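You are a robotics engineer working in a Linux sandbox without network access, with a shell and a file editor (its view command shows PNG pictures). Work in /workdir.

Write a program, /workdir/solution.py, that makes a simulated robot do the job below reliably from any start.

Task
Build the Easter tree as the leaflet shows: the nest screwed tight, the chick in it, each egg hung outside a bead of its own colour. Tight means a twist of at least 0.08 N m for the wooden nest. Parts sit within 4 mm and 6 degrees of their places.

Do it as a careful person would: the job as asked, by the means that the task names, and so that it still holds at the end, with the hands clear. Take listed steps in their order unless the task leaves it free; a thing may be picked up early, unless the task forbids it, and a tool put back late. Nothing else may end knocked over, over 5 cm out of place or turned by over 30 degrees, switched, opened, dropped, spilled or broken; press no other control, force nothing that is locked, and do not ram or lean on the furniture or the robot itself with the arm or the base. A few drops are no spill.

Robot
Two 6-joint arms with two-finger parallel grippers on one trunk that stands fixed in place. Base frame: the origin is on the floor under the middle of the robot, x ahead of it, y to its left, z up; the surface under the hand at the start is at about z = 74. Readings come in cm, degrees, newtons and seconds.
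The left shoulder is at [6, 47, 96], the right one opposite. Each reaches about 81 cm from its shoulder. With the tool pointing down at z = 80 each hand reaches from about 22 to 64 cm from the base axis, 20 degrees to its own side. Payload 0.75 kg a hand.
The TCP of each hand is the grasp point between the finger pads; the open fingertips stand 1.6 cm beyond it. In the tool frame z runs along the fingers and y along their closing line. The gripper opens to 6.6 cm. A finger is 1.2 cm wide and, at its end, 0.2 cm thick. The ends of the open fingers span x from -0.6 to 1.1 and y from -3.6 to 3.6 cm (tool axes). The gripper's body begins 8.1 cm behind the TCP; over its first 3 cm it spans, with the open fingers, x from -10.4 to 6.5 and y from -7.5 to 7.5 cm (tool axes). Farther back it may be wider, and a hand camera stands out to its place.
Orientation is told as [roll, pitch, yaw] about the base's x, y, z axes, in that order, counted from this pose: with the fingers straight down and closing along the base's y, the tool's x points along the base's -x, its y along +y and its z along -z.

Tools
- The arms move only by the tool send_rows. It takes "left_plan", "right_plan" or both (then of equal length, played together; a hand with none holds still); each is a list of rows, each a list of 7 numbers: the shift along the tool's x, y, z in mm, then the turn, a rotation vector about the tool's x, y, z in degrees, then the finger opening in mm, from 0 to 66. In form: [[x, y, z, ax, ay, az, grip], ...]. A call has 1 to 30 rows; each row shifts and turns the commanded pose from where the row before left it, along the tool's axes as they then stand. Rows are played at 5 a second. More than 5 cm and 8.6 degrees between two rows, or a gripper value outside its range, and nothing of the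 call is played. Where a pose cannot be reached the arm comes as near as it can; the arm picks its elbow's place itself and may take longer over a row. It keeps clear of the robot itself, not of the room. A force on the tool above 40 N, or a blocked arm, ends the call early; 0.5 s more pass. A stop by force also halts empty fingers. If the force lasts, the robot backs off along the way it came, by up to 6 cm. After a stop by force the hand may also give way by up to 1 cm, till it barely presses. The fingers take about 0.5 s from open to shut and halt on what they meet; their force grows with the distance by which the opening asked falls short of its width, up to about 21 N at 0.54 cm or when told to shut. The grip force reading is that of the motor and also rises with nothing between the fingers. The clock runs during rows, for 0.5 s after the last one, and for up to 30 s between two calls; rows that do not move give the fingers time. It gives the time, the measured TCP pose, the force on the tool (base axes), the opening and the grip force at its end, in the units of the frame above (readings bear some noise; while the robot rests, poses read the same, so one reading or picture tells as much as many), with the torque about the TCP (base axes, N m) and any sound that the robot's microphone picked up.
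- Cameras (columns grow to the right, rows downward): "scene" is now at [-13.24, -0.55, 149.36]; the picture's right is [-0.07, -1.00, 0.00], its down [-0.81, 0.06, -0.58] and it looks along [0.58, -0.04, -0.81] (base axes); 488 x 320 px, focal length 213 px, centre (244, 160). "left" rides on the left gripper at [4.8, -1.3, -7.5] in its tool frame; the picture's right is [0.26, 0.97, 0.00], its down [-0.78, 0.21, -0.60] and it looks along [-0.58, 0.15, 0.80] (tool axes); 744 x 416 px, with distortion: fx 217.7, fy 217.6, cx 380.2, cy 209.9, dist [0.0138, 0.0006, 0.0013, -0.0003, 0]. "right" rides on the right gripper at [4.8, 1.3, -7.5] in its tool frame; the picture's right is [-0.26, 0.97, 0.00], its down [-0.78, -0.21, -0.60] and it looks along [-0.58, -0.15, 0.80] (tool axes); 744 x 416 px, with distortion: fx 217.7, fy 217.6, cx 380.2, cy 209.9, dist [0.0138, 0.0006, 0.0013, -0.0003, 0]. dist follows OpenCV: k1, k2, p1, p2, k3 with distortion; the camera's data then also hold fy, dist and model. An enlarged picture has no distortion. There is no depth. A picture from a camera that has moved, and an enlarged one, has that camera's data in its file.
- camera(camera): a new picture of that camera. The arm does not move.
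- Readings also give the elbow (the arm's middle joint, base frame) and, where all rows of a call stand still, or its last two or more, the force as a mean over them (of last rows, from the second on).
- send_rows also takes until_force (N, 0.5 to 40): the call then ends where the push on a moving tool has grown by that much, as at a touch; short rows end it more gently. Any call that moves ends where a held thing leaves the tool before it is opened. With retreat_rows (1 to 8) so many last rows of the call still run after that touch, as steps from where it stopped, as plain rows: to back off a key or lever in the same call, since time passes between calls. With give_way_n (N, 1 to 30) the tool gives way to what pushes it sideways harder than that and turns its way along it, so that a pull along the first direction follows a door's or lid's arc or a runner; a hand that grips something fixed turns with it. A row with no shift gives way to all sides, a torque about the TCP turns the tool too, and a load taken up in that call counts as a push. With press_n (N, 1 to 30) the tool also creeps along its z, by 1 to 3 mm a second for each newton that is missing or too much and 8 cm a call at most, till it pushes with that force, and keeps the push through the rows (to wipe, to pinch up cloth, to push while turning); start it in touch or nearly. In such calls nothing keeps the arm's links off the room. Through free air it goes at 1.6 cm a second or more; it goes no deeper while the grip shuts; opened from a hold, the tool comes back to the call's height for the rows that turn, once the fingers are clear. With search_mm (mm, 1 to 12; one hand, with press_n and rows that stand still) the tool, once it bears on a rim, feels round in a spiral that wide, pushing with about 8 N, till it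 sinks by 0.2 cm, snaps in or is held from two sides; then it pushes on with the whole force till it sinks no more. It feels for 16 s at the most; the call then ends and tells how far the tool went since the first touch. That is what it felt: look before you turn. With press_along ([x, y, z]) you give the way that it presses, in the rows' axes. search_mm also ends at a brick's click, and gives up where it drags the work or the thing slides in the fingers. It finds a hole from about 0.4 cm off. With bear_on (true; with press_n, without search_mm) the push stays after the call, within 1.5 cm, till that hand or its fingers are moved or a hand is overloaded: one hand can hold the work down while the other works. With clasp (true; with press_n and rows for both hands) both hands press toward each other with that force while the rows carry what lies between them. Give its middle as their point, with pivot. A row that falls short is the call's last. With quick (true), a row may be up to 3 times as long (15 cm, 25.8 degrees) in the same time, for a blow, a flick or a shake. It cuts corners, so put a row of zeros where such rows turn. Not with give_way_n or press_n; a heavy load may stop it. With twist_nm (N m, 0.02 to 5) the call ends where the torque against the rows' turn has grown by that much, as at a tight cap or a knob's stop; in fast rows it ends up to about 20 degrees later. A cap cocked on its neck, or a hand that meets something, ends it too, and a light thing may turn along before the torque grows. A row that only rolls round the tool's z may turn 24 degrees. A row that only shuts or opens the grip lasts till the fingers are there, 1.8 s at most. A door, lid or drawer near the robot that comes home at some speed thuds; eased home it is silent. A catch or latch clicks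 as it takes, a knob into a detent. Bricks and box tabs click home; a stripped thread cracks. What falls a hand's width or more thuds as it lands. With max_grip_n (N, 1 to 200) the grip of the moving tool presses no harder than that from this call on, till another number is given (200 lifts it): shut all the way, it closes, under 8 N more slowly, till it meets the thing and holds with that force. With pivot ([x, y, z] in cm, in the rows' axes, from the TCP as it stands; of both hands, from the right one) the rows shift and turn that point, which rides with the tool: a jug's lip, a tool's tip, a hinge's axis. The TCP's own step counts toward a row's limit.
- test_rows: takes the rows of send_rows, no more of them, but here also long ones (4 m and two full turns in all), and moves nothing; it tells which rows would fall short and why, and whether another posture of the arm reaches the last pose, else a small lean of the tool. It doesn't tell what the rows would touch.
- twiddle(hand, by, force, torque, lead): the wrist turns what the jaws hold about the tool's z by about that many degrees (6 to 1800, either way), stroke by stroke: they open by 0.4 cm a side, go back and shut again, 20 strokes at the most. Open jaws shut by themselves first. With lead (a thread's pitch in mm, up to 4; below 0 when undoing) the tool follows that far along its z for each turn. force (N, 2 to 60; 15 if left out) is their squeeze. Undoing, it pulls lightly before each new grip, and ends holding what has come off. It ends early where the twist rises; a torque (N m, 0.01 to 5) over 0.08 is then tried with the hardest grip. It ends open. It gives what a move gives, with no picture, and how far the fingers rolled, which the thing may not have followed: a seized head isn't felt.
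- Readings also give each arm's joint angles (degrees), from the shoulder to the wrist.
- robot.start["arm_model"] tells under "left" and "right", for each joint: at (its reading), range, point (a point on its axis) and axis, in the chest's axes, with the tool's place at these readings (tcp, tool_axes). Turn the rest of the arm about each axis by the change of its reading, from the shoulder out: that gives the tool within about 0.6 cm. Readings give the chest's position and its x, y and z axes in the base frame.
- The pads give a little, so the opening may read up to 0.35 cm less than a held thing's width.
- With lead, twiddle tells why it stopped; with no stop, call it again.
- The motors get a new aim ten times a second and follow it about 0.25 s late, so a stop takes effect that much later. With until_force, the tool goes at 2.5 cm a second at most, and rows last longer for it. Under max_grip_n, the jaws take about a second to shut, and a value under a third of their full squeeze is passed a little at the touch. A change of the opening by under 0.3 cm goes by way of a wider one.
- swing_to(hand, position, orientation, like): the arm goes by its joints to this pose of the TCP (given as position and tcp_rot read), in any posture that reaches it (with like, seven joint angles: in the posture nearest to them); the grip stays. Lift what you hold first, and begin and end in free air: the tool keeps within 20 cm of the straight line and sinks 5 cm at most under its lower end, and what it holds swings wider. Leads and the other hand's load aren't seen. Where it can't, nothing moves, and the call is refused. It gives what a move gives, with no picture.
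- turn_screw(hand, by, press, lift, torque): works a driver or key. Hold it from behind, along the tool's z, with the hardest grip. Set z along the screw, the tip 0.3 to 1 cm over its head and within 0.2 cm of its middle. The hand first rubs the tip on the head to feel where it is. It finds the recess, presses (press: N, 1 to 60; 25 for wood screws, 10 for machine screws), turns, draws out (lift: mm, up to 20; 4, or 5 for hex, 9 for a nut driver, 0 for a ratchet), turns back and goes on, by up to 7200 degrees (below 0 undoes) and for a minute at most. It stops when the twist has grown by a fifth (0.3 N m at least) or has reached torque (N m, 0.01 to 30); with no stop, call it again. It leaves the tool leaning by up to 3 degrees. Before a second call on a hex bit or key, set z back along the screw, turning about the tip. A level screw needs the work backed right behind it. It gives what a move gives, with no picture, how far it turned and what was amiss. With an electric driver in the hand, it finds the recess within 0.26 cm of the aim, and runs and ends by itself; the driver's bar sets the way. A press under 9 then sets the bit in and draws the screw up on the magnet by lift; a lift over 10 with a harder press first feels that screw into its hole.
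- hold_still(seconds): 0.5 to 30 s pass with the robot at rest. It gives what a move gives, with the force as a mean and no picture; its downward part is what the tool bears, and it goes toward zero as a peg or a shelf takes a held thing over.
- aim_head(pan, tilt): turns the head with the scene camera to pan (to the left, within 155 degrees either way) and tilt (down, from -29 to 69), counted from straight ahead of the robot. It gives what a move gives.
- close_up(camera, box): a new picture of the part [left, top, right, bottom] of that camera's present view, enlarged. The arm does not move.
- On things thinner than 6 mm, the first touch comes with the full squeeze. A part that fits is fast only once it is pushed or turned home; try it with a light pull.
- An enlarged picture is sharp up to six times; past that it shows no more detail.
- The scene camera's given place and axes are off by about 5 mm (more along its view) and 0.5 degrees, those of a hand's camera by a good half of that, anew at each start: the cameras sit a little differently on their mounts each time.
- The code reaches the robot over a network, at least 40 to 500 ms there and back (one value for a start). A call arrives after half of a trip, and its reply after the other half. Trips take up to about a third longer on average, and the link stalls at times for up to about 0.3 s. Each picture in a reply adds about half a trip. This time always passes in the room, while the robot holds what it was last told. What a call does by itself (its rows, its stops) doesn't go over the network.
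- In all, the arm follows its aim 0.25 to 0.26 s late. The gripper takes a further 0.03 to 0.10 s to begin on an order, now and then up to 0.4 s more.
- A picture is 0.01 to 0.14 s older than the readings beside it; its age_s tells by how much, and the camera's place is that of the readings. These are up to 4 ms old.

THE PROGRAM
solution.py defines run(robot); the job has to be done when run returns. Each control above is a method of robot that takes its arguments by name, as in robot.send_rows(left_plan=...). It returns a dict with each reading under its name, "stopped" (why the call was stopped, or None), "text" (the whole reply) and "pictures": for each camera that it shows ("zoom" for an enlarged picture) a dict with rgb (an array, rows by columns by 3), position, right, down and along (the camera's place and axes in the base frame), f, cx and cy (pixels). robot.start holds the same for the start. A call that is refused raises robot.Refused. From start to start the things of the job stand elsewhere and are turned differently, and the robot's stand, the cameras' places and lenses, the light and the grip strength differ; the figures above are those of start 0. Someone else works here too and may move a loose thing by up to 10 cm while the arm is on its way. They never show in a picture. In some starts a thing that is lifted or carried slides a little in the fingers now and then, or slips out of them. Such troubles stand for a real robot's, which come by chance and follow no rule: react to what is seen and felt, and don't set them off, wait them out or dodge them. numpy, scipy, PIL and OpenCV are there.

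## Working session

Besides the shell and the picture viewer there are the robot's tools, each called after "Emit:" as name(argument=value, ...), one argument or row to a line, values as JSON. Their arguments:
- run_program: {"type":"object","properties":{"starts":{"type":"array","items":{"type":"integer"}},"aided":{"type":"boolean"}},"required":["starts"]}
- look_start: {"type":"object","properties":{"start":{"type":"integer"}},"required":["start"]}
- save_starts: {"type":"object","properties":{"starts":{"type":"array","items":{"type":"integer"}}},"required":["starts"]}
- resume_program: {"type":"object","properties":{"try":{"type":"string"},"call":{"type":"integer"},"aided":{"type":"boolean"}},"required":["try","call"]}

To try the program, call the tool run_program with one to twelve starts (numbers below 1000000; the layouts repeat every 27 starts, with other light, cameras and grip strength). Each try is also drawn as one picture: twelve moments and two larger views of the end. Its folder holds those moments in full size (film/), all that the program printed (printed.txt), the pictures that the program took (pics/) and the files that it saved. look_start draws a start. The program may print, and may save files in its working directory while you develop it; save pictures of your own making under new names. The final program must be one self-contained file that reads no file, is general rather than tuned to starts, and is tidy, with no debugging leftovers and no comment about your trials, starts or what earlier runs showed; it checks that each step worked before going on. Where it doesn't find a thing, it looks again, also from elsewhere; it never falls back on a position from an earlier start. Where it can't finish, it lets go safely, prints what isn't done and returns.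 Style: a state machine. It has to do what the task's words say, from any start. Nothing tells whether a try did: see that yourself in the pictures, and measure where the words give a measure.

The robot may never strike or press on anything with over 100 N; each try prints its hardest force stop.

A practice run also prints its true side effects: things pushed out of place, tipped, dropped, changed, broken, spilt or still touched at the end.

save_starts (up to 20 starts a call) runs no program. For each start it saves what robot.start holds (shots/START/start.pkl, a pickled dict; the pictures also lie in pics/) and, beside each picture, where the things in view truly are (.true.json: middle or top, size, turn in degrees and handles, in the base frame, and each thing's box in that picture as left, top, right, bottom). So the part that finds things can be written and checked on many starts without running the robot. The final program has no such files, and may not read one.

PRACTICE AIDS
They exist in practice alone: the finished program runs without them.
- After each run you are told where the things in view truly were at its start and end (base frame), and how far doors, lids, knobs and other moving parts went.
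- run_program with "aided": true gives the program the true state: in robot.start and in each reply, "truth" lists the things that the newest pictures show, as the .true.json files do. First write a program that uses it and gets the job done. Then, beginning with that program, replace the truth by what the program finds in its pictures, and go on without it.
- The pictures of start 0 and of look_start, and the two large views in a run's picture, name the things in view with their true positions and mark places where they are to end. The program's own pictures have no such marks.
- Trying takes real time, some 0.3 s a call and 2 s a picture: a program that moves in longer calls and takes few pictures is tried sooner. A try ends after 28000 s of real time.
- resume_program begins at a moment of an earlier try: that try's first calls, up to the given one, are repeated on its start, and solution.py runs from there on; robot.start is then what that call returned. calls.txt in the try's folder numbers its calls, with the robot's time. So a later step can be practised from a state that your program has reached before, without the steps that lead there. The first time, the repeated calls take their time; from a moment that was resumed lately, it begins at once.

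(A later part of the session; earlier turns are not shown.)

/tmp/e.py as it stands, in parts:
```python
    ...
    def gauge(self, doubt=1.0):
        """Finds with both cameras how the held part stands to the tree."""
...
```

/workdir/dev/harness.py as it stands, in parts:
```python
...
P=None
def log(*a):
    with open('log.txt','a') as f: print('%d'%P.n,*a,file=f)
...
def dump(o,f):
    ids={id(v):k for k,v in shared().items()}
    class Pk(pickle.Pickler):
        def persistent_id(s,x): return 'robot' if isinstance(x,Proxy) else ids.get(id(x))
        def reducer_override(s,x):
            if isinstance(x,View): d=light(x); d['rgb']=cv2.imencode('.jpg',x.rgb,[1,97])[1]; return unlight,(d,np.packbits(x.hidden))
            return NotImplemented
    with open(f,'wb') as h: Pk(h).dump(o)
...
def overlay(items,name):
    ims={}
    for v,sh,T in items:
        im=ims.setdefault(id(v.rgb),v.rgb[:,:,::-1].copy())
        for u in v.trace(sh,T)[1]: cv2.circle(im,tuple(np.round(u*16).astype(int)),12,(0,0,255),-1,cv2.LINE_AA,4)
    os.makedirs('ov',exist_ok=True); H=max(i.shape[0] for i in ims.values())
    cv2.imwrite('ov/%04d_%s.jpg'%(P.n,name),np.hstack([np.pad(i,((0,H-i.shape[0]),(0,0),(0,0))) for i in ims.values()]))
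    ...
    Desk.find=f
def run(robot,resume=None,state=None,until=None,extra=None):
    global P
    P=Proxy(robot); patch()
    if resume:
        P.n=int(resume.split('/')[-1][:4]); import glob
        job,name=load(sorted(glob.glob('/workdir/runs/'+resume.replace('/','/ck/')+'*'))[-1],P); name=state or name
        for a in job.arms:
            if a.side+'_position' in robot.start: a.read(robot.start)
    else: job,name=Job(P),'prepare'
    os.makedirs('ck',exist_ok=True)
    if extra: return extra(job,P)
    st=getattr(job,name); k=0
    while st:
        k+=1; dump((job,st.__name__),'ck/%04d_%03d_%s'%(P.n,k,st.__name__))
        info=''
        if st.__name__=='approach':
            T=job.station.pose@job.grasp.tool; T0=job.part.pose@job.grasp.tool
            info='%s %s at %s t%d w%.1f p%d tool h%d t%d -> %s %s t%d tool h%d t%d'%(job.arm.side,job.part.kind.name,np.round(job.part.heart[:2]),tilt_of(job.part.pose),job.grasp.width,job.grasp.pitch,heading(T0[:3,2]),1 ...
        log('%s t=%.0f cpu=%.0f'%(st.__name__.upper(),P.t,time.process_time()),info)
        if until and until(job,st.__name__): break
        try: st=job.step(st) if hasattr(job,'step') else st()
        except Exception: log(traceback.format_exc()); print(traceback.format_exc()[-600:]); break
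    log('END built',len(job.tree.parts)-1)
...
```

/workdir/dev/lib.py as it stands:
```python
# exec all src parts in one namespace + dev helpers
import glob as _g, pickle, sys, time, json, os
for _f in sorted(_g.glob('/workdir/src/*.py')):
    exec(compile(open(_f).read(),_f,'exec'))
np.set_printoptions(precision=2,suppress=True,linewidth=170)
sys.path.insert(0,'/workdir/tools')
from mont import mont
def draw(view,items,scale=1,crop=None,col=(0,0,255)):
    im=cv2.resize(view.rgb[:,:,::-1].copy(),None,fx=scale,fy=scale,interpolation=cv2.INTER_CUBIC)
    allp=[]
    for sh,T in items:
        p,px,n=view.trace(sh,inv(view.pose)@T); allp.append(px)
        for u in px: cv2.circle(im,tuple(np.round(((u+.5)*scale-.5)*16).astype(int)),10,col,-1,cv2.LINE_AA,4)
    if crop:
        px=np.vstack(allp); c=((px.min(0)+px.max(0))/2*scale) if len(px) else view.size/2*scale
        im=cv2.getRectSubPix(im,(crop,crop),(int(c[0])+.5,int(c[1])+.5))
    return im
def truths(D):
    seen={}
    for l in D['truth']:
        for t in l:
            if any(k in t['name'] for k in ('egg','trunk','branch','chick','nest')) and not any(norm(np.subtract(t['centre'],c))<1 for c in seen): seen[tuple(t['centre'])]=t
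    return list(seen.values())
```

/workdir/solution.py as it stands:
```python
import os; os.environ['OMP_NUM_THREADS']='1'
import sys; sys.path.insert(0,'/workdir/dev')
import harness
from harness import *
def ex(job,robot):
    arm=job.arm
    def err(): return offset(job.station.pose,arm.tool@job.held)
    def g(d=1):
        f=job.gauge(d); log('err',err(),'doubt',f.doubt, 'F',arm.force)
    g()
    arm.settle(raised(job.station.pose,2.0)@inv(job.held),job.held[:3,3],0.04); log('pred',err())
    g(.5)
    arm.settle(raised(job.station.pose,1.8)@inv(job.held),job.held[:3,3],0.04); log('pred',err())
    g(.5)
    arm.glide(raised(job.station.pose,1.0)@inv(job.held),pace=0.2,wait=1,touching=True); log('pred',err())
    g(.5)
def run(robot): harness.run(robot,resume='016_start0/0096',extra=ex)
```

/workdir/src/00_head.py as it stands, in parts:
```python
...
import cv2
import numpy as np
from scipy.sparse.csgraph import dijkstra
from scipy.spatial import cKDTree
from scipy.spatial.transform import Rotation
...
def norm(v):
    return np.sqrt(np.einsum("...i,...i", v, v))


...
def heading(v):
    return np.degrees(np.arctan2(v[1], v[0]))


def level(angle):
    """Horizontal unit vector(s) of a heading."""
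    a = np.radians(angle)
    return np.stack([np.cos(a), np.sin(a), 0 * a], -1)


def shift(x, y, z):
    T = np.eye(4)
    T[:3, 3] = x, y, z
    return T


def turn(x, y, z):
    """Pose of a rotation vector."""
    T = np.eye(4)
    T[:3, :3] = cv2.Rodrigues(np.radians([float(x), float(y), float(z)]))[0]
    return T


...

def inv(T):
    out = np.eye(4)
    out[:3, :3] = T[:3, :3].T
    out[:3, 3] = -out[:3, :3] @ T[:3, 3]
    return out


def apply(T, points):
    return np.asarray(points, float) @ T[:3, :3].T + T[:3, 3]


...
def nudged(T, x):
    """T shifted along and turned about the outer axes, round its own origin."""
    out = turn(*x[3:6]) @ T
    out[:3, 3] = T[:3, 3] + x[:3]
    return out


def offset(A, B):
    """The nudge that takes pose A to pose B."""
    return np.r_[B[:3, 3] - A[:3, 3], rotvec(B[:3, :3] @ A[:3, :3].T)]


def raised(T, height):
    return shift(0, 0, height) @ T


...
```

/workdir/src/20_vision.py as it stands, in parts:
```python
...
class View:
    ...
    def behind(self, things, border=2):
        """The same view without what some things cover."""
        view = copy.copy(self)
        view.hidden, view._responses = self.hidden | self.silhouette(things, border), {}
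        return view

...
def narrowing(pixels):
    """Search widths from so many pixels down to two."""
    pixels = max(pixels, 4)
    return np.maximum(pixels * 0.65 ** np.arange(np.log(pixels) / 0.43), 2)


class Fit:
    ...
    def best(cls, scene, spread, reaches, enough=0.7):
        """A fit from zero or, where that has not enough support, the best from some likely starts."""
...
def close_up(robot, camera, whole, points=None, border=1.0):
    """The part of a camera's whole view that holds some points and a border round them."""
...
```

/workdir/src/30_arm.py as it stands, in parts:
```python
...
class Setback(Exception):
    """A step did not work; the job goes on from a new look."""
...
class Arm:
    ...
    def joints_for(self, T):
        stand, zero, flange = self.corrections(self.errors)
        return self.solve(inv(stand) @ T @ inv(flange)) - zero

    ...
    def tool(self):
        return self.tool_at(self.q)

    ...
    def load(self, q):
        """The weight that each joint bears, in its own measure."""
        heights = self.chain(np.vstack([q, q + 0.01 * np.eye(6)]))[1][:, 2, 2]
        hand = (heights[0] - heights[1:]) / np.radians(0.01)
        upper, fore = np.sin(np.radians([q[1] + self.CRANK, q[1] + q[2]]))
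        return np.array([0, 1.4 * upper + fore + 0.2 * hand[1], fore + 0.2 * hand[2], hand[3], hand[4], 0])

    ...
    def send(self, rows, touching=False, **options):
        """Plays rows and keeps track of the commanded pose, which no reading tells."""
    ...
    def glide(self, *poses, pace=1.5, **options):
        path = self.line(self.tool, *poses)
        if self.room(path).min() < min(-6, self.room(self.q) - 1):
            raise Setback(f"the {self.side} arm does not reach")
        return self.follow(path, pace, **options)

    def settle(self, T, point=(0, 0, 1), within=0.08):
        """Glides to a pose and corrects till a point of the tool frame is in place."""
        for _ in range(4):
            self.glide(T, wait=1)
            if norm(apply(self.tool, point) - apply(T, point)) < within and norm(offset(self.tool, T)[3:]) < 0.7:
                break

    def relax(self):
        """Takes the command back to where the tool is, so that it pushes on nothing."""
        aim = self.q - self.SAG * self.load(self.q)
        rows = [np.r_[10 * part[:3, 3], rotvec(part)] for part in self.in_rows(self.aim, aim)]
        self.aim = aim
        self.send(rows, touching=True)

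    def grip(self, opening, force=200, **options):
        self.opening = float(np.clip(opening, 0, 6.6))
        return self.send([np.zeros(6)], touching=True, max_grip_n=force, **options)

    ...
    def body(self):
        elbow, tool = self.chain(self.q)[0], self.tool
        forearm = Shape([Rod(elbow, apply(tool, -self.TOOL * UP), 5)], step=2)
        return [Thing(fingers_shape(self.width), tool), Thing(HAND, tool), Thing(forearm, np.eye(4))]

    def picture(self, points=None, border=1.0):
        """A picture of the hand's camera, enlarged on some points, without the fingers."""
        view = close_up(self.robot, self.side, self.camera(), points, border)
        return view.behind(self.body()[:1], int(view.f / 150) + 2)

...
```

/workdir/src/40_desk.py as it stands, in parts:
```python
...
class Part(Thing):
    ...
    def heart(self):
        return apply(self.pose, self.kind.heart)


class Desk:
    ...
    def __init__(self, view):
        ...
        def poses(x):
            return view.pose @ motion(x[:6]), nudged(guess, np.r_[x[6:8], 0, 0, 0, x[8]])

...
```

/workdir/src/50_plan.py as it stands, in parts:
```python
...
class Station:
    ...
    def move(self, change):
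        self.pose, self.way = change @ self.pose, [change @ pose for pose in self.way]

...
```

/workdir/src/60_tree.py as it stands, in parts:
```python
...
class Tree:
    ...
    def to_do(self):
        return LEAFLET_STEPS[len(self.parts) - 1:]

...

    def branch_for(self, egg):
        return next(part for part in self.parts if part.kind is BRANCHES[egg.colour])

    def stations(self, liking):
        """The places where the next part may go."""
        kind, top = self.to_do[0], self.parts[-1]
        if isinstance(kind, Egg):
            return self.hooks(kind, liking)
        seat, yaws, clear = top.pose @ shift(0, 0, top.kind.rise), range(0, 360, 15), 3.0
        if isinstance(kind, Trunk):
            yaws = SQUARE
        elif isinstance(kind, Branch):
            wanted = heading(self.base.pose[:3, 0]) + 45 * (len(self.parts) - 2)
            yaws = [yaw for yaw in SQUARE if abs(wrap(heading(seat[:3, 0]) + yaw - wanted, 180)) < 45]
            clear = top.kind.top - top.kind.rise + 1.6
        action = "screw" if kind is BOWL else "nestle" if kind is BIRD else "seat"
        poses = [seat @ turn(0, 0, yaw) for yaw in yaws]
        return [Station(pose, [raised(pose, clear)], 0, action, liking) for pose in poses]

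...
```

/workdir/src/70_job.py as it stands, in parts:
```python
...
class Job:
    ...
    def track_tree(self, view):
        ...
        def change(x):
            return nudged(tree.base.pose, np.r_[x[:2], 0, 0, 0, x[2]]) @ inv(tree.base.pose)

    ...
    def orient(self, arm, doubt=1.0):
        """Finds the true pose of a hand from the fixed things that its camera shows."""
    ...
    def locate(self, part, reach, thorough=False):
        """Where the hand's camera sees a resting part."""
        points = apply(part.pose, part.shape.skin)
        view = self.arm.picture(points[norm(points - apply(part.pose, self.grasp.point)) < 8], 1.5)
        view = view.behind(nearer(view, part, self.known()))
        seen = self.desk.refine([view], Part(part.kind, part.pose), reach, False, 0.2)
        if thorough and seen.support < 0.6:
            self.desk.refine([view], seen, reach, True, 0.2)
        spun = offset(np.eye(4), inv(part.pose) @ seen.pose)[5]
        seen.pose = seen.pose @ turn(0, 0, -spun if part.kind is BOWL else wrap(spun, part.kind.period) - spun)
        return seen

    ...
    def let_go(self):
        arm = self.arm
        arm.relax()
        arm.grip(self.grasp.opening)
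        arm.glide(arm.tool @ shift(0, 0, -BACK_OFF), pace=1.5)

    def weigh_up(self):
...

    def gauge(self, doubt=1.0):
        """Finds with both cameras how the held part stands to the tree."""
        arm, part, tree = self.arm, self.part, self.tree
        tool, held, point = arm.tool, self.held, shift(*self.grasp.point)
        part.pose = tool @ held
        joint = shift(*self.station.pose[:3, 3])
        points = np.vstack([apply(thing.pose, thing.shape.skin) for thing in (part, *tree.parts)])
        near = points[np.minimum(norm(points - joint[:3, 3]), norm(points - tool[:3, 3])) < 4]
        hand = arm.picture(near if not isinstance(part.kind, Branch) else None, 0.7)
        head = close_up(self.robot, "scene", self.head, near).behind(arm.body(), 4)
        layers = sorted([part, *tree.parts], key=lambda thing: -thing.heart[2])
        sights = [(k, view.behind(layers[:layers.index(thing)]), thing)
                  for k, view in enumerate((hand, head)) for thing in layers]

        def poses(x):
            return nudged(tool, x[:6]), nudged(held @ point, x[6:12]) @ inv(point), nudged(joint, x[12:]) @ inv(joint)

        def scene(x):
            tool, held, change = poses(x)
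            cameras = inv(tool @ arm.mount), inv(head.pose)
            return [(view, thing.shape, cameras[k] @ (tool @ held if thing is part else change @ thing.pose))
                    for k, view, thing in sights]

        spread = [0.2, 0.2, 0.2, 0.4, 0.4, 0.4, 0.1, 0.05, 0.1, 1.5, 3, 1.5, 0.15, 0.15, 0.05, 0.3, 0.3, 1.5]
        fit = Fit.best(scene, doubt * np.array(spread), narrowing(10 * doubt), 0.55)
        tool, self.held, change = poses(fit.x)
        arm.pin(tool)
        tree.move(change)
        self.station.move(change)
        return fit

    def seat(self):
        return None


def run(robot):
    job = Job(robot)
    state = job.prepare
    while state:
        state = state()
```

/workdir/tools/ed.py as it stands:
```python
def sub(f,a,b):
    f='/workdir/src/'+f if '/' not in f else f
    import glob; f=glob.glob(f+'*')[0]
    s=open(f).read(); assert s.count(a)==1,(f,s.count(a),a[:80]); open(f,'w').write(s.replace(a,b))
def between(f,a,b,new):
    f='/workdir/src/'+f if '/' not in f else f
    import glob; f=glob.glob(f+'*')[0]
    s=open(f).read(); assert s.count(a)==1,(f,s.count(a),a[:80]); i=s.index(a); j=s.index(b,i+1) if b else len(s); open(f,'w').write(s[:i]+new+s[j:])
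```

View /workdir/pics/m.png

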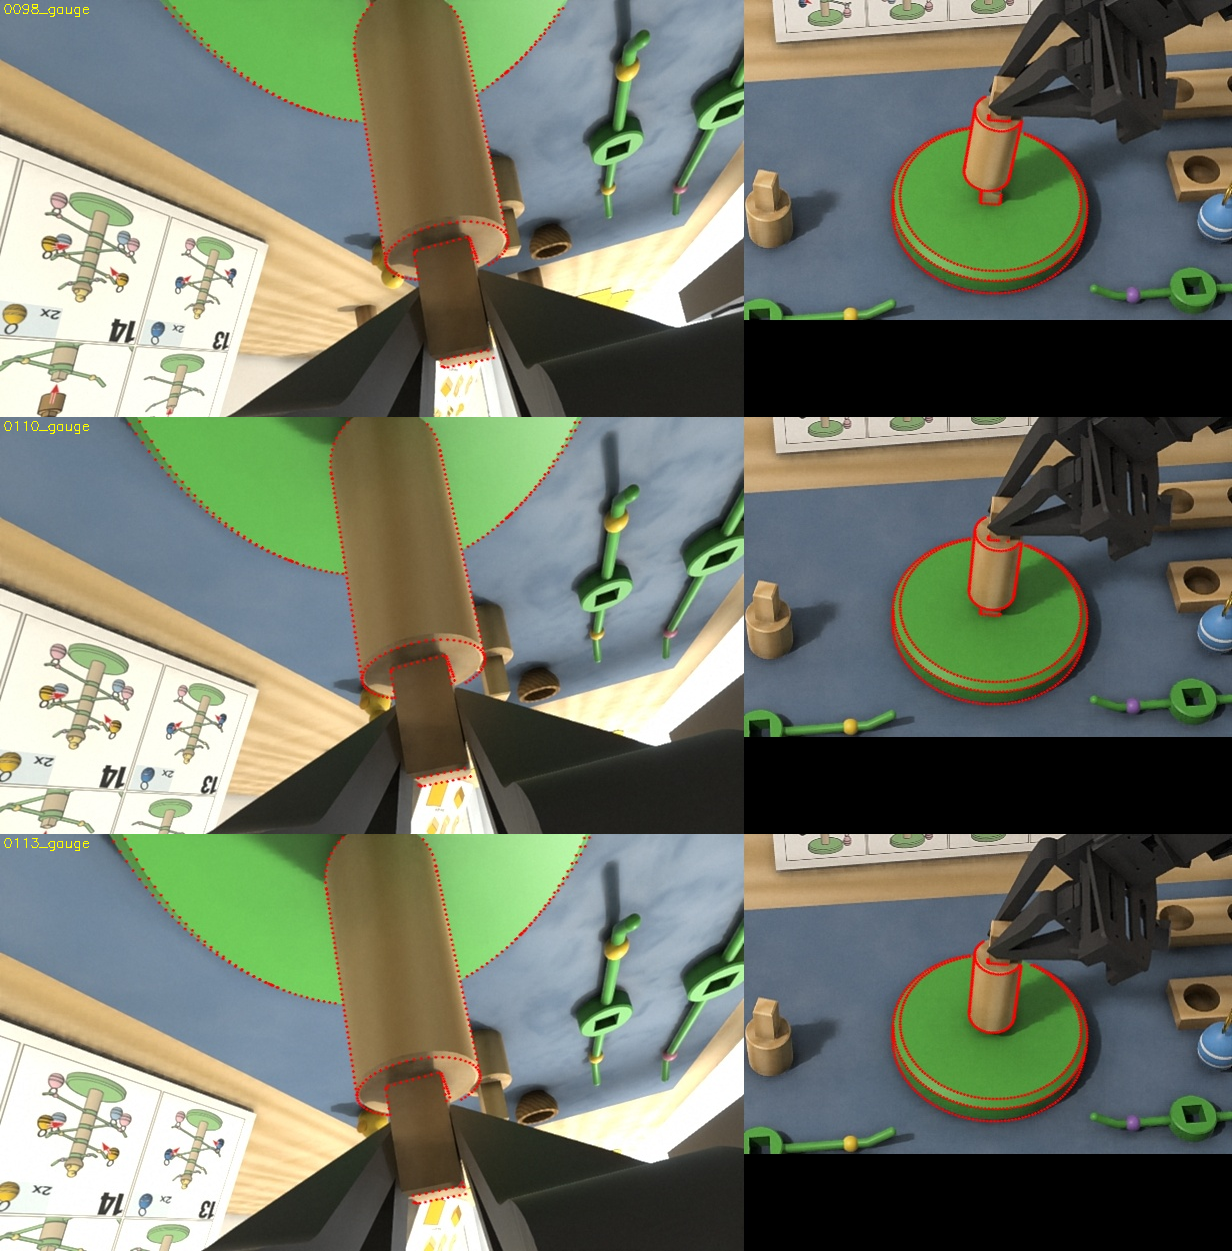

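```bash
cd /workdir && cat >> solution.py <<'EOF'
ex0=ex
def ex(job,robot):
    ex0(job,robot)
    arm=job.arm
    def err(): return offset(job.station.pose,arm.tool@job.held)
    def g(d=1):
        f=job.gauge(d); log('err',err(), 'F',arm.force)
    for h in (0.5,0.1,-0.3,-1.0):
        arm.glide(raised(job.station.pose,h)@inv(job.held),pace=0.2,wait=2,touching=True); log('pred',h,err())
        g(.5)
    log(robot.last['text'])
    arm.relax(); log('relax',err(),arm.force)
    r=arm.send([np.zeros(6)]*10,touching=True,press_n=10,press_along=list(-arm.tool[2,:3])); log(r['text']); log('pred',err()); g(.5)
    r=arm.send([np.zeros(6)]*3,touching=True); log('pred',err(),arm.force)
    arm.aim=arm.q-arm.SAG*arm.load(arm.q)
    arm.glide(raised(job.station.pose,0.7)@inv(job.held),pace=0.2,wait=2,touching=True); log('pred',err()); g(1)
EOF
```

```text
(no output)
```

Emit:
resume_program(
  try="016_start0",
  call=96,
)

```text
start 0: the program ran to its end; ended at 171 s after 37 calls; force stops 0; side effects: et trunk is still touched; picture: runs/018_start0/film.png
truly, at the start (base frame, cm): long trunk piece middle [32.6, -13.4, 79.2], turned -16.0 degrees; longest branch middle [27.7, 3.0, 75.7], turned -90.0 degrees; hanging egg middle [61.1, -58.6, 77.1], turned -33.0 degrees; hanging egg middle [50.6, -55.0, 77.1], turned 101.0 degrees; short trunk piece middle [42.9, 29.2, 77.1], turned -84.0 degrees; long branch middle [27.7, -27.0, 75.7], turned -90.0 degrees; hanging egg middle [45.3, -50.6, 77.7], turned -101.0 degrees; hanging egg middle [39.1, -30.0, 77.7], turned -37.0 degrees; short trunk piece middle [42.1, 2.0, 77.7], turned 161.0 degrees; short branch middle [34.0, 3.0, 75.7], turned -90.0 degrees; hanging egg middle [34.3, -47.3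, 77.7], turned 116.0 degrees; hanging egg middle [33.1, -40.8, 77.7], turned -19.0 degrees; studded trunk piece middle [67.2, 25.2, 76.7], turned -97.0 degrees; shortest branch middle [34.0, -27.0, 75.7], turned -90.0 degrees; hanging egg middle [39.9, -49.7, 77.7], turned 36.0 degrees; hanging egg middle [55.3, -38.1, 77.7], turned -160.0 degrees
truly, at the end (base frame, cm): long trunk piece middle [42.2, -13.8, 81.5], turned 81.0 degrees; longest branch middle [27.7, 3.0, 75.7], turned -90.0 degrees; hanging egg middle [50.6, -55.0, 77.1], turned 101.0 degrees; short trunk piece middle [42.9, 29.2, 77.1], turned -84.0 degrees; long branch middle [27.7, -27.0, 75.7], turned -90.0 degrees; hanging egg middle [45.3, -50.6, 77.7], turned -101.0 degrees; hanging egg middle [39.1, -30.0, 77.7], turned -37.0 degrees; short trunk piece middle [42.1, 2.0, 77.7], turned 161.0 degrees; short branch middle [34.0, 3.0, 75.7], turned -90.0 degrees; hanging egg middle [34.3, -47.3, 77.7], turned 116.0 degrees; hanging egg middle [33.1, -40.8, 77.7], turned -19.0 degrees; studded trunk piece middle [67.2, 25.2, 76.7], turned -97.0 degrees; shortest branch middle [34.0, -27.0, 75.7], turned -90.0 degrees; hanging egg middle [39.9, -49.7, 77.7], turned 36.0 degrees; wooden chick middle [53.4, 7.1, 76.8], turned -62.0 degrees; wooden nest middle [39.4, 15.3, 75.8], turned -90.0 degrees
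```

```bash
cd /workdir && grep -v "fit gauge\|^left_\|^chest\|^head" runs/018_start0/log.txt | cut -c1-400
```

```text
98 err [-0.18  0.16  2.95  0.94 -0.31  0.54] doubt [0.07 0.05 0.07 0.29 0.21 0.4  0.02 0.02 0.04 0.86 0.33 0.9  0.04 0.02 0.04 0.23 0.21 1.45] F [-5.5 -3.9  1.9]
102 pred [ 0.05  0.01  1.96 -0.08 -0.32  0.29]
104 err [ 0.02  0.02  1.98 -0.09 -0.24  0.38] doubt [0.05 0.03 0.04 0.17 0.15 0.2  0.02 0.01 0.03 0.5  0.29 0.52 0.02 0.02 0.02 0.14 0.13 0.75] F [ 6.2  4.2 -2.6]
108 pred [ 0.02  0.05  1.79  0.05  0.09 -0.06]
110 err [ 0.06  0.07  1.78  0.26 -0.01 -0.  ] doubt [0.05 0.04 0.04 0.17 0.15 0.2  0.02 0.01 0.03 0.51 0.29 0.52 0.02 0.02 0.02 0.14 0.13 0.75] F [ 5.9  3.3 -5. ]
111 pred [ 0.17  0.13  1.53  0.59 -0.27 -0.22]
113 err [ 0.07  0.05  1.55 -0.07  0.34 -0.08] doubt [0.05 0.04 0.04 0.17 0.15 0.2  0.02 0.01 0.03 0.52 0.3  0.52 0.02 0.02 0.02 0.14 0.13 0.75] F [-2.1 -1.2  8.7]
114 pred 0.5 [ 0.03  0.08  0.72 -0.1  -0.13  0.41]
116 err [-0.01 -0.02  0.7  -0.9   0.17  0.55] F [0.6 0.5 4.3]
117 pred 0.1 [ 0.01  0.03  0.19 -0.09 -0.06  0.21]
119 err [ 0.03  0.02  0.21 -0.15 -0.16  0.34] F [1.2 0.6 3. ]
120 pred -0.3 [ 0.08  0.11  0.07  0.14 -0.13  0.11]
122 err [ 0.02  0.02  0.07 -0.45  0.11  0.23] F [-1.2 -1.4  6.6]
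123 pred -1.0 [ 0.27  0.42  0.06  0.93 -0.4  -0.23]
125 err [ 0.06  0.04  0.05 -1.34  0.74 -0.15] F [-3.8 -2.1 14.4]
125 6.03 times; it has an f, cx and cy of its own
126 relax [ 0.02  0.06  0.06 -1.23  0.79  0.02] [ 0.1  1.6 -2.4]
127    < send_rows {'press_n': 10, 'press_along': [np.float64(0.755271023189609), np.float64(0.02184093310733659), np.float64(0.6550485899310718)]} None right joints allow a turn about the tool's z of: [290.0, -50.0]
127 t: 166.5
right_position: [42.38, -13.42, 85.59]
right_tcp_rot: [-1.9, -50.6, 83.0]
right_contact_force: [-5.4, -5.3, 12.1]
right_mean force: [-5.63, -4.31, 9.65]
right_torque: [-0.13, 0.18, 0.02]
right_grip_width: 1.33
right_grasp_force: 21.2
right_joint angles: [28.5, 25.6, 0.0, 112.2, 83.1, 37.8, -122.0]
right_elbow: [22.09, -38.31, 120.5]
right joints allow a turn about the tool's z of: [290.0, -50.0]
127 pred [ 0.2   0.48  0.02 -0.1   0.52 -0.21]
129 err [ 0.05  0.01  0.09 -3.2   1.7  -0.18] F [-5.4 -5.3 12.1]
130 pred [ 0.05  0.01  0.09 -3.2   1.7  -0.18] [-5.6 -3.9 11.1]
131 pred [-0.12 -0.01  0.01 -0.76 -0.21  0.74]
133 err [ 0.04 -0.02 -0.01 -1.13 -1.03  0.85] F [ 4.7  4.4 -0.6]
```

```bash
cd /workdir && cat > /tmp/e.py <<'EOF'
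import sys; sys.path.insert(0,'/workdir/tools')
from ed import *
between('70','    def gauge(self','\n\ndef run(','''    def gauge(self, doubt=1.0):
        """Finds with both cameras how the part, held or let go, stands to the top of the tree."""
        arm, part, tree = self.arm, self.part, self.tree
        tool, point = arm.tool, shift(*self.grasp.point)
        if self.held is not None:
            part.pose = tool @ self.held
        held, marks = inv(tool) @ part.pose, tree.landmarks()
        points = np.vstack([apply(thing.pose, thing.shape.skin) for thing in (part, *marks)])
        near = points[np.minimum(norm(points - self.station.pose[:3, 3]), norm(points - tool[:3, 3])) < 5]
        hand = arm.picture(near, 0.7)
        head = close_up(self.robot, "scene", self.head, near).behind(arm.body(), 4)
        sights = [(k, view.behind([other for other in (part, *tree.parts) if other.heart[2] > thing.heart[2]]), thing)
                  for k, view in enumerate((hand, head)) for thing in (part, *marks)]

        def poses(x):
            slide = slid(tree.base.pose, x[12:15]) @ inv(tree.base.pose)
            found = {thing: slide @ thing.pose for thing in tree.parts}
            found.update({thing: slid(found[thing], play) for thing, play in zip(marks[1:], x[15:].reshape(-1, 3))})
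            found[arm] = nudged(tool, x[:6])
            found[part] = found[arm] @ nudged(held @ point, x[6:12]) @ inv(point)
            return found

        def scene(x):
            found = poses(x)
            cameras = inv(found[arm] @ arm.mount), inv(head.pose)
            return [(view, thing.shape, cameras[k] @ found[thing]) for k, view, thing in sights]

        spread = [0.2, 0.2, 0.2, 0.4, 0.4, 0.4, 0.12, 0.06, 0.12, 2, 3, 2, 0.15, 0.15, 1.5]
        fit = Fit.best(scene, doubt * np.array(spread + [0.08, 0.08, 1.5] * len(marks[1:])), narrowing(10 * doubt), 0.55)
        found, top = poses(fit.x), tree.parts[-1].pose
        arm.pin(found.pop(arm))
        for thing, pose in found.items():
            thing.pose = pose
        self.station.move(tree.parts[-1].pose @ inv(top))
        if self.held is not None:
            self.held = inv(arm.tool) @ part.pose
        return max(share for share, (_, _, thing) in zip(fit.shares, sights) if thing is part)

    def miss(self):
        """The nudge from the part's station to where the part is."""
        return offset(self.station.pose, self.part.pose if self.held is None else self.arm.tool @ self.held)

    def over_station(self, height, aside=(0, 0, 0)):
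        """The tool's pose that has the held part so high above its station."""
        return raised(slid(self.station.pose, aside), height) @ inv(self.held)

    def hover(self, height, aside=(0, 0, 0)):
        for _ in range(4):
            self.arm.glide(self.over_station(height, aside), pace=0.6, wait=1, touching=True)
            self.gauge(0.5)
            miss = self.miss()
            if norm(miss[:2] - aside[:2]) < 0.1 and norm(miss[3:] - aside[2] * UP) < 1.2:
                break

    def seat(self):
        """Leads the part's hole onto the peg; where it lands on the peg, lifts it and aims anew."""
        mouth = self.tree.mouth()
        self.gauge()
        for attempt in range(14):
            aside = 0.04 * max(attempt - 2, 0) ** 0.5 * level(137.5 * attempt)
            self.hover(mouth + 0.35, aside)
            self.arm.settle(self.over_station(mouth + 0.15, aside), self.held[:3, 3], 0.04)
            log('   before', self.miss())
            self.arm.glide(self.over_station(mouth - 0.7, aside), pace=0.2, wait=1, touching=True)
            self.gauge(0.5)
            log('   attempt', attempt, mouth, self.miss())
            if self.miss()[2] < mouth - 0.3:
                return self.push_home
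            self.arm.glide(raised(self.arm.tool, 0.7), pace=0.4, touching=True)
        raise Setback(f"the {self.part.kind.name} does not go onto the peg")

    def push_home(self):
        for depth in (0.3, 0.7, 1.2):
            self.arm.glide(self.over_station(-depth), pace=0.3, wait=1, touching=True)
            self.gauge(0.7)
            log('   push', self.miss(), self.arm.force)
            if self.miss()[2] < 0.15:
                break
        self.let_go()
        return self.inspect

    def inspect(self):
        seen = self.gauge()
        miss = self.miss()
        log('   inspect', seen, miss)
        if seen < 0.4 or norm(miss[:3]) > 0.3 or norm(miss[3:]) > 5:
            raise Setback(f"the {self.part.kind.name} does not sit in its place")
        self.part.pose = slid(self.station.pose, miss[[0, 1, 5]])
        self.loose.remove(self.part)
        self.tree.parts.append(self.part)
        return self.choose
''')
sub('70','''        arm.grip(self.grasp.opening)
''','''        arm.grip(self.grasp.opening)
        self.held = None
''')
sub('70','''        spun = offset(''','''        if part.kind is FOOT:
            seen.pose = slid(part.pose, offset(part.pose, seen.pose)[[0, 1, 5]])
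        spun = offset(''')
sub('00','''def raised(T''','''def slid(T, x):
    """T shifted along the outer x and y axes and turned about the upright one."""
    return nudged(T, np.r_[x[:2], 0, 0, 0, x[2]])


def raised(T''')
sub('70','nudged(tree.base.pose, np.r_[x[:2], 0, 0, 0, x[2]])','slid(tree.base.pose, x)')
sub('40','nudged(guess, np.r_[x[6:8], 0, 0, 0, x[8]])','slid(guess, x[6:])')
sub('60','''    def branch_for(self''','''    def landmarks(self):
        """The base and the parts that the next one is to touch."""
        kind = self.to_do[0]
        return [self.base] + ([self.branch_for(kind)] if isinstance(kind, Egg) else self.parts[1:][-2:])

    def spigot(self):
        return next(part for part in self.parts[::-1] if part is self.base or isinstance(part.kind, Trunk))

    def mouth(self):
        """How far the topmost square peg stands above the place of the next part."""
        spigot, top = self.spigot(), self.parts[-1]
        return spigot.pose[2, 3] + spigot.shape.solids[1].high[2] - top.pose[2, 3] - top.kind.rise

    def branch_for(self''')
sub('60','''        seat, yaws, clear = top.pose @ shift(0, 0, top.kind.rise), range(0, 360, 15), 3.0
''','''        seat, yaws, clear = self.spigot().pose.copy(), range(0, 360, 15), 3.0
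        seat[2, 3] = top.pose[2, 3] + top.kind.rise
''')
sub('70','found, top = poses(fit.x), tree.parts[-1].pose','anchor = marks[-1] if self.station.action == "hang" else tree.spigot()\n        found = poses(fit.x)\n        self.station.move(found[anchor] @ inv(anchor.pose))')
sub('70','        self.station.move(tree.parts[-1].pose @ inv(top))\n','')
EOF
python3 /tmp/e.py
cat > solution.py <<'EOF'
import os; os.environ['OMP_NUM_THREADS']='1'
import sys; sys.path.insert(0,'/workdir/dev')
import harness
def run(robot): harness.run(robot,until=lambda job,name: len(job.tree.parts)==9 and name=='carry')
EOF
```

```text
(no output)
```

Emit:
run_program(
  starts=[0,1],
)

```text
start 0: the program ran to its end; ended at 362 s after 301 calls; force stops 0; side effects: et trunk is still touched; picture: runs/019_start0/film.png
truly, at the start (base frame, cm): long trunk piece middle [32.6, -13.4, 79.2], turned -16.0 degrees; longest branch middle [27.7, 3.0, 75.7], turned -90.0 degrees; hanging egg middle [61.1, -58.6, 77.1], turned -33.0 degrees; hanging egg middle [50.6, -55.0, 77.1], turned 101.0 degrees; short trunk piece middle [42.9, 29.2, 77.1], turned -84.0 degrees; long branch middle [27.7, -27.0, 75.7], turned -90.0 degrees; hanging egg middle [45.3, -50.6, 77.7], turned -101.0 degrees; hanging egg middle [39.1, -30.0, 77.7], turned -37.0 degrees; short trunk piece middle [42.1, 2.0, 77.7], turned 161.0 degrees; short branch middle [34.0, 3.0, 75.7], turned -90.0 degrees; hanging egg middle [34.3, -47.3, 77.7], turned 116.0 degrees; hanging egg middle [33.1, -40.8, 77.7], turned -19.0 degrees; studded trunk piece middle [67.2, 25.2, 76.7], turned -97.0 degrees; shortest branch middle [34.0, -27.0, 75.7], turned -90.0 degrees; hanging egg middle [39.9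, -49.7, 77.7], turned 36.0 degrees; hanging egg middle [55.3, -38.1, 77.7], turned -160.0 degrees
truly, at the end (base frame, cm): long trunk piece middle [42.2, -13.8, 81.5], turned 80.0 degrees; longest branch middle [42.2, -13.8, 84.4], turned -10.0 degrees; hanging egg middle [61.1, -58.6, 77.1], turned -33.0 degrees; hanging egg middle [50.6, -55.0, 77.1], turned 101.0 degrees; short trunk piece middle [42.5, -13.5, 93.8], turned -10.0 degrees; long branch middle [42.2, -13.7, 89.0], turned 80.0 degrees; hanging egg middle [45.3, -50.6, 77.7], turned -101.0 degrees; hanging egg middle [39.1, -30.0, 77.7], turned -37.0 degrees; short trunk piece middle [42.2, -13.7, 87.6], turned -100.0 degrees; short branch middle [34.0, 3.0, 75.7], turned -90.0 degrees; hanging egg middle [34.3, -47.3, 77.7], turned 116.0 degrees; hanging egg middle [33.1, -40.8, 77.7], turned -19.0 degrees; studded trunk piece middle [67.2, 25.2, 76.7], turned -97.0 degrees; shortest branch middle [34.0, -27.0, 75.7], turned -90.0 degrees; hanging egg middle [39.9, -49.7, 77.7], turned 36.0 degrees; hanging egg middle [55.3, -38.1, 77.7], turned -160.0 degrees
offset
    return np.r_[B[:3, 3] - A[:3, 3], rotvec(B[:3, :3] @ A[:3, :3].T)]
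                                      ~~~~~~^^^^^^^^^^^^^^^^^^^^^^^^^
  File "/workdir/src/00_head.py", line 72, in rotvec
    return Rotation.from_matrix(T[:3, :3]).as_rotvec(degrees=True)
           ~~~~~~~~~~~~~~~~~~~~^^^^^^^^^^^
  File "scipy/spatial/transform/_rotation.pyx", line 1143, in scipy.spatial.transform._rotation.Rotation.from_matrix
ValueError: Non-positive determinant (left-handed or null coordinate frame) in rotation matrix 0: [[133.69  -5.13  -0.  ]
 [ -6.69   0.26  -0.01]
 [  0.34  -0.01   1.  ]].

start 1: the program ran to its end; ended at 373 s after 269 calls; force stops 0; side effects: none; picture: runs/019_start1/film.png
truly, at the start (base frame, cm): long trunk piece middle [42.4, 8.5, 79.2], turned -19.0 degrees; longest branch middle [27.7, -2.0, 75.7], turned -90.0 degrees; hanging egg middle [32.1, -14.6, 77.7], turned -92.0 degrees; short trunk piece middle [48.5, 9.6, 77.7], turned -177.0 degrees; long branch middle [27.7, -32.0, 75.7], turned -90.0 degrees; hanging egg middle [47.6, -45.4, 77.7], turned 140.0 degrees; hanging egg middle [30.7, -47.7, 77.7], turned -53.0 degrees; short trunk piece middle [43.5, -1.8, 77.7], turned -5.0 degrees; short branch middle [34.0, -2.0, 75.7], turned -90.0 degrees; hanging egg middle [50.2, -61.0, 77.1], turned 9.0 degrees; hanging egg middle [39.4, -52.4, 77.7], turned 167.0 degrees; studded trunk piece middle [33.4, 17.7, 77.3], turned -88.0 degrees; shortest branch middle [34.0, -32.0, 75.7], turned -90.0 degrees; hanging egg middle [59.2, -60.1, 77.1], turned 8.0 degrees; hanging egg middle [58.4, -51.1, 77.1], turned -130.0 degrees; wooden chick middle [55.5, 18.1, 76.8], turned 166.0 degrees
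truly, at the end (base frame, cm): long trunk piece middle [45.1, -18.1, 81.4], turned 75.0 degrees; longest branch middle [45.1, -18.1, 84.4], turned -16.0 degrees; hanging egg middle [32.1, -14.6, 77.7], turned -92.0 degrees; hanging egg middle [65.6, -45.9, 77.1], turned -18.0 degrees; short trunk piece middle [48.5, 9.6, 77.7], turned -177.0 degrees; long branch middle [45.1, -18.1, 89.0], turned 76.0 degrees; hanging egg middle [47.6, -45.4, 77.7], turned 140.0 degrees; hanging egg middle [30.7, -47.7, 77.7], turned -52.0 degrees; short trunk piece middle [45.1, -18.1, 87.6], turned 75.0 degrees; short branch middle [34.0, -2.0, 75.7], turned -90.0 degrees; hanging egg middle [50.2, -61.0, 77.1], turned 9.0 degrees; hanging egg middle [39.4, -52.4, 77.7], turned 167.0 degrees; studded trunk piece middle [33.4, 17.7, 77.3], turned -88.0 degrees; shortest branch middle [34.0, -32.0, 75.7], turned -90.0 degrees; hanging egg middle [59.2, -60.1, 77.1], turned 8.0 degrees; hanging egg middle [58.4, -51.1, 77.1], turned -130.0 degrees
Traceback (most recent call last):
  File "/workdir/dev/harness.py", line 89, in run
    try: st=job.step(st) if hasattr(job,'step') else st()
                                                     ~~^^
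  File "/workdir/src/70_job.py", line 415, in inspect
    raise Setback(f"the {self.part.kind.name} does not sit in its place")
lib.Setback: the long branch does not sit in its place
```

```bash
cd /workdir && for d in runs/019*; do echo $d; grep -v "fit \|find\|^[0-9]* TAKE\|CARRY\|CHOOSE" $d/log.txt | cut -c1-200; done
```

```text
runs/019_start0
0 PREPARE t=0 cpu=0 
21    < aim_head {'pan': -5, 'tilt': 52} None 
30 SURVEY t=20 cpu=2 
38 CALIBRATE t=20 cpu=23 
64 APPROACH t=100 cpu=31 right base at [ 46. -12.] t0 w1.4 p-15 tool h45 t15 -> slide [ 42. -14.] t0 tool h78 t14
73 SLIDE t=114 cpu=31 
78 SURVEY t=123 cpu=31 
87 APPROACH t=127 cpu=33 right long trunk piece at [ 33. -13.] t0 w1.4 p-45 tool h-14 t45 -> seat [ 42. -14.] t0 tool h80 t45
100 SEAT t=151 cpu=34 
118    before [ 0.2  -0.29  1.71 -0.27 -0.24 -0.32]
121    attempt 0 1.5699999999999932 [ 0.18 -0.15  1.23 -0.36 -0.25 -0.08]
121 PUSH_HOME t=167 cpu=36 
124    push [ 0.38  0.33  1.16 -0.25 -1.31 -0.  ] [-4.8 -2.1 30.4]
127    push [ 0.01  0.02 -0.25 -2.31 -1.07  0.62] [ 2.3  2.6 20.8]
129    < send_rows {'max_grip_n': 200} None right hand out of reach, approached as far as the arm can: row 1 (row 1: the arm can't take that pose from this posture; short by 0.0 cm and 3.0 degrees)|ri
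130 INSPECT t=177 cpu=36 
132    inspect 0.7922086706733404 [ 0.    0.04 -0.03 -0.27 -0.33  1.17]
132 APPROACH t=177 cpu=36 right longest branch at [28.  3.] t0 w3.2 p-15 tool h59 t15 -> seat [ 42. -14.] t0 tool h141 t14
144 SEAT t=195 cpu=37 
162    before [-0.01 -0.05  2.77 -0.14  0.12  0.13]
165    attempt 0 2.760000000000005 [-0.   -0.08  2.03 -0.02 -0.16  0.14]
165 PUSH_HOME t=209 cpu=38 
168    push [-0.03  0.02  0.1   0.63 -0.46 -0.15] [-0.5 -1.7  8.7]
171 INSPECT t=217 cpu=38 
173    inspect 0.7225761193991458 [-0.01 -0.    0.03  1.01 -0.02 -0.33]
173 APPROACH t=217 cpu=39 right short trunk piece at [42.  2.] t0 w3.2 p-45 tool h12 t45 -> seat [ 42. -14.] t0 tool h110 t44
183 SEAT t=236 cpu=40 
198    before [-0.12  0.01  1.66 -0.1   0.29 -0.04]
201    attempt 0 1.5600000000000052 [-0.04  0.02  0.88 -0.04  0.39  0.04]
201 PUSH_HOME t=248 cpu=41 
204    push [ 0.    0.04  0.08 -0.65  0.07  0.14] [ 0.8 -1.   8.3]
207 INSPECT t=254 cpu=41 
209    inspect 0.7745627169363095 [-0.02 -0.01  0.04 -0.74 -0.36  0.21]
209 APPROACH t=254 cpu=42 right long branch at [ 28. -27.] t0 w3.2 p-15 tool h-74 t15 -> seat [ 42. -14.] t0 tool h95 t14
222 SEAT t=279 cpu=43 
231    before [0.01 0.04 2.96 0.07 0.04 0.21]
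234    attempt 0 2.7599999999999967 [ 0.    0.02  1.96  0.1  -0.1   0.03]
234 PUSH_HOME t=288 cpu=44 
237    push [ 0.02  0.03  0.04 -0.19 -0.88  0.37] [2.1 2.  8.5]
240 INSPECT t=295 cpu=44 
242    inspect 0.7370617975692355 [ 0.02 -0.03  0.03 -0.11 -1.14 -0.09]
242 APPROACH t=295 cpu=45 left short trunk piece at [43. 29.] t1 w1.4 p-45 tool h-80 t44 -> set down [39. -1.] t0 tool h-90 t45
254 SET_DOWN t=315 cpu=46 
261 SURVEY t=322 cpu=46 
270 APPROACH t=327 cpu=47 right short trunk piece at [39. -1.] t0 w1.4 p-45 tool h0 t45 -> seat [ 42. -14.] t0 tool h80 t44
280 SEAT t=346 cpu=48 
298    before [ 0.03  0.15  1.72 -0.17 -0.26  0.28]
301 Traceback (most recent call last):
  File "/workdir/dev/harness.py", line 89, in run
    try: st=job.step(st) if hasattr(job,'step') else st()
                                                     ~~^^
  File "/workdir/src/70_job.py", line 394, in seat
    log('   attempt', attempt, mouth, self.miss())
                                      ~~~~~~~~~^^
  File "/workdir/src/70_job.py", line 369, in miss
    return offset(self.station.pose, self.part.pose if self.held is None else self.arm.tool @ self.held)
  File "/workdir/src/00_head.py", line 84, in offset
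    return np.r_[B[:3, 3] - A[:3, 3], rotvec(B[:3, :3] @ A[:3, :3].T)]
                                      ~~~~~~^^^^^^^^^^^^^^^^^^^^^^^^^
  File "/workdir/src/00_head.py", line 72, in rotvec
    return Rotation.from_matrix(T[:3, :3]).as_rotvec(degrees=True)
           ~~~~~~~~~~~~~~~~~~~~^^^^^^^^^^^
  File "scipy/spatial/transform/_rotation.pyx", line 1143, in scipy.spatial.transform._rotation.Rotation.from_matrix
ValueError: Non-positive determinant (left-handed or null coordinate frame) in rotation matrix 0: [[133.69  -5.13  -0.  ]
 [ -6.69   0.26  -0.01]
 [  0.34  -0.01   1.  ]].

301 END built 4
runs/019_start1
0 PREPARE t=0 cpu=0 
21    < aim_head {'pan': -5, 'tilt': 52} None 
30 SURVEY t=23 cpu=2 
38 CALIBRATE t=23 cpu=21 
64 APPROACH t=111 cpu=29 right base at [ 46. -17.] t0 w1.4 p0 tool h12 t0 -> slide [ 45. -18.] t0 tool h-34 t0
74 SLIDE t=130 cpu=29 
79 SURVEY t=138 cpu=29 
88 APPROACH t=145 cpu=31 right long trunk piece at [43.  9.] t0 w3.2 p-45 tool h27 t45 -> seat [ 45. -18.] t0 tool h120 t45
101 SEAT t=174 cpu=32 
119    before [-0.05 -0.04  1.56  0.02  0.1  -0.32]
122    attempt 0 1.5699999999999932 [-0.02  0.02  1.04 -0.24 -0.26  0.24]
122 PUSH_HOME t=191 cpu=33 
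125    push [-0.02  0.08  0.01  0.05  0.07  0.12] [-10.7  -5.6   9.7]
128 INSPECT t=200 cpu=33 
130    inspect 0.8140604299026307 [ 0.01  0.03  0.07 -0.35 -0.42  0.12]
130 APPROACH t=200 cpu=33 right longest branch at [28. -2.] t0 w3.2 p-15 tool h89 t15 -> seat [ 45. -18.] t0 tool h165 t15
140 SEAT t=218 cpu=35 
149    before [ 0.06  0.15  3.09  0.13 -0.05 -0.03]
152    attempt 0 2.760000000000005 [ 0.16  0.14  2.83  0.54 -0.68 -0.43]
160    before [-0.03  0.02  2.86  0.02  0.15  0.37]
163    attempt 1 2.760000000000005 [-0.14  0.01  2.05  0.09  0.91 -0.06]
163 PUSH_HOME t=241 cpu=36 
166    push [-0.    0.01  0.01  0.18  0.11  0.12] [1.9 0.3 9.1]
169 INSPECT t=250 cpu=36 
171    inspect 0.6582994388314991 [-0.07  0.    0.11 -0.06  0.12 -0.27]
171 APPROACH t=250 cpu=37 right short trunk piece at [44. -2.] t0 w1.4 p-45 tool h-2 t45 -> seat [ 45. -18.] t0 tool h74 t45
181 SEAT t=272 cpu=37 
199    before [-0.12 -0.09  1.69 -0.03  0.19  0.09]
202    attempt 0 1.5600000000000052 [-0.01 -0.1   0.79  0.02  0.22  0.14]
202 PUSH_HOME t=290 cpu=38 
205    push [ 0.03 -0.01  0.03  0.53 -0.01  0.46] [1.1 0.1 6.7]
208 INSPECT t=298 cpu=39 
210    inspect 0.7267874226847172 [ 0.04  0.07 -0.05  1.14 -0.32 -0.24]
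210 APPROACH t=298 cpu=39 right long branch at [ 28. -32.] t0 w3.2 p-15 tool h-89 t14 -> seat [ 45. -18.] t0 tool h74 t15
223 SEAT t=325 cpu=40 
241    before [-0.   -0.1   2.84  0.06  0.08 -0.1 ]
244    attempt 0 2.7599999999999967 [ 0.21  0.06  2.8  -0.94 -0.26  0.27]
258    before [-0.11 -0.08  2.9  -0.12  0.21  0.03]
261    attempt 1 2.7599999999999967 [-0.1   0.04  2.01 -0.03  0.08  0.63]
261 PUSH_HOME t=362 cpu=44 
264    push [-0.06  0.11  0.15 -0.84 -0.01 -0.75] [1.  0.4 9.7]
267 INSPECT t=372 cpu=45 
269    inspect 0.718593212438105 [-0.73 -0.24  0.07 -0.55  0.09 -2.02]
269 Traceback (most recent call last):
  File "/workdir/dev/harness.py", line 89, in run
    try: st=job.step(st) if hasattr(job,'step') else st()
                                                     ~~^^
  File "/workdir/src/70_job.py", line 415, in inspect
    raise Setback(f"the {self.part.kind.name} does not sit in its place")
lib.Setback: the long branch does not sit in its place

269 END built 3
```

```bash
cd /workdir && cat > /tmp/e.py <<'EOF'
import sys; sys.path.insert(0,'/workdir/tools')
from ed import *
between('00','def inv(T):','def apply(','')
sub('00','import numpy as np\n','import numpy as np\nfrom numpy.linalg import inv\n')
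sub('/workdir/dev/harness.py',"    os.makedirs('ov',exist_ok=True);","    os.makedirs('ov',exist_ok=True); DUMP and dump(items,'ov/%04d_%s.pkl'%(P.n,name));")
sub('/workdir/dev/harness.py',"P=None\n","P=None; DUMP=False\n")
EOF
python3 /tmp/e.py
cat > solution.py <<'EOF'
import os; os.environ['OMP_NUM_THREADS']='1'
import sys; sys.path.insert(0,'/workdir/dev')
import harness
from harness import *
def ex(job,robot):
    arm=job.arm; D=[]
    for p in job.tree.parts+[job.station]: p.pose=shift(*p.pose[:3,3])@turn(0,0,heading(p.pose[:3,0]))
    job.gauge()
    rng=np.random.default_rng(0); pos=np.zeros(3)
    for k in range(70):
        if k%5!=4:
            pos=0.5*pos+rng.normal(0,1,3)*rng.choice([.06,.15,.3])
            T=job.over_station(2.8+np.clip(pos[2],-.5,.5),np.r_[pos[:2],rng.normal(0,.7)])
            tq=arm.joints_for(T); a0=arm.aim.copy()
            arm.glide(T,pace=.6,wait=1,touching=True)
        else: arm.send([np.zeros(6)]*5,touching=True)
        q=arm.q.copy(); rep=robot.last
        job.gauge(.7)
        T=arm.tool; s=arm.slack; arm.slack=np.eye(4); tr=arm.joints_for(T); arm.slack=s
        D.append(dict(tq=tq,aim=arm.aim.copy(),q=q,true=tr,F=rep['right_contact_force'],M=rep['right_torque'],t=rep['t'],load=arm.load(q),held=job.held,miss=job.miss()))
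    pickle.dump(D,open('/workdir/data/small.pkl','wb'))
    harness.DUMP=True
    for dx,dy,h in ((0,0,8),(-4,-8,8),(-8,-6,5)):
        arm.glide(job.over_station(h,(dx,dy,0))); job.part.pose=arm.tool@job.held; job.orient(arm)
def run(robot): harness.run(robot,resume='016_start0/0096',extra=ex)
EOF
```

```text
(no output)
```

Emit:
resume_program(
  try="016_start0",
  call=96,
)

```text
start 0: the program ran to its end; ended at 267 s after 218 calls; force stops 0; side effects: et trunk is still touched; picture: runs/020_start0/film.png
truly, at the start (base frame, cm): long trunk piece middle [32.6, -13.4, 79.2], turned -16.0 degrees; longest branch middle [27.7, 3.0, 75.7], turned -90.0 degrees; hanging egg middle [61.1, -58.6, 77.1], turned -33.0 degrees; hanging egg middle [50.6, -55.0, 77.1], turned 101.0 degrees; short trunk piece middle [42.9, 29.2, 77.1], turned -84.0 degrees; long branch middle [27.7, -27.0, 75.7], turned -90.0 degrees; hanging egg middle [45.3, -50.6, 77.7], turned -101.0 degrees; hanging egg middle [39.1, -30.0, 77.7], turned -37.0 degrees; short trunk piece middle [42.1, 2.0, 77.7], turned 161.0 degrees; short branch middle [34.0, 3.0, 75.7], turned -90.0 degrees; hanging egg middle [34.3, -47.3, 77.7], turned 116.0 degrees; hanging egg middle [33.1, -40.8, 77.7], turned -19.0 degrees; studded trunk piece middle [67.2, 25.2, 76.7], turned -97.0 degrees; shortest branch middle [34.0, -27.0, 75.7], turned -90.0 degrees; hanging egg middle [39.9, -49.7, 77.7], turned 36.0 degrees; hanging egg middle [55.3, -38.1, 77.7], turned -160.0 degrees
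truly, at the end (base frame, cm): long trunk piece middle [34.5, -19.9, 86.4], turned 80.0 degrees; longest branch middle [27.7, 3.0, 75.7], turned -90.0 degrees; hanging egg middle [50.6, -55.0, 77.1], turned 101.0 degrees; short trunk piece middle [42.9, 29.2, 77.1], turned -84.0 degrees; long branch middle [27.7, -27.0, 75.7], turned -90.0 degrees; hanging egg middle [45.3, -50.6, 77.7], turned -101.0 degrees; hanging egg middle [39.1, -30.0, 77.7], turned -37.0 degrees; short trunk piece middle [42.1, 2.0, 77.7], turned 161.0 degrees; short branch middle [34.0, 3.0, 75.7], turned -90.0 degrees; hanging egg middle [34.3, -47.3, 77.7], turned 116.0 degrees; hanging egg middle [33.1, -40.8, 77.7], turned -19.0 degrees; studded trunk piece middle [67.2, 25.2, 76.7], turned -97.0 degrees; shortest branch middle [34.0, -27.0, 75.7], turned -90.0 degrees; hanging egg middle [39.9, -49.7, 77.7], turned 36.0 degrees; wooden chick middle [53.4, 7.1, 76.8], turned -62.0 degrees; wooden nest middle [39.4, 15.3, 75.8], turned -90.0 degrees
```

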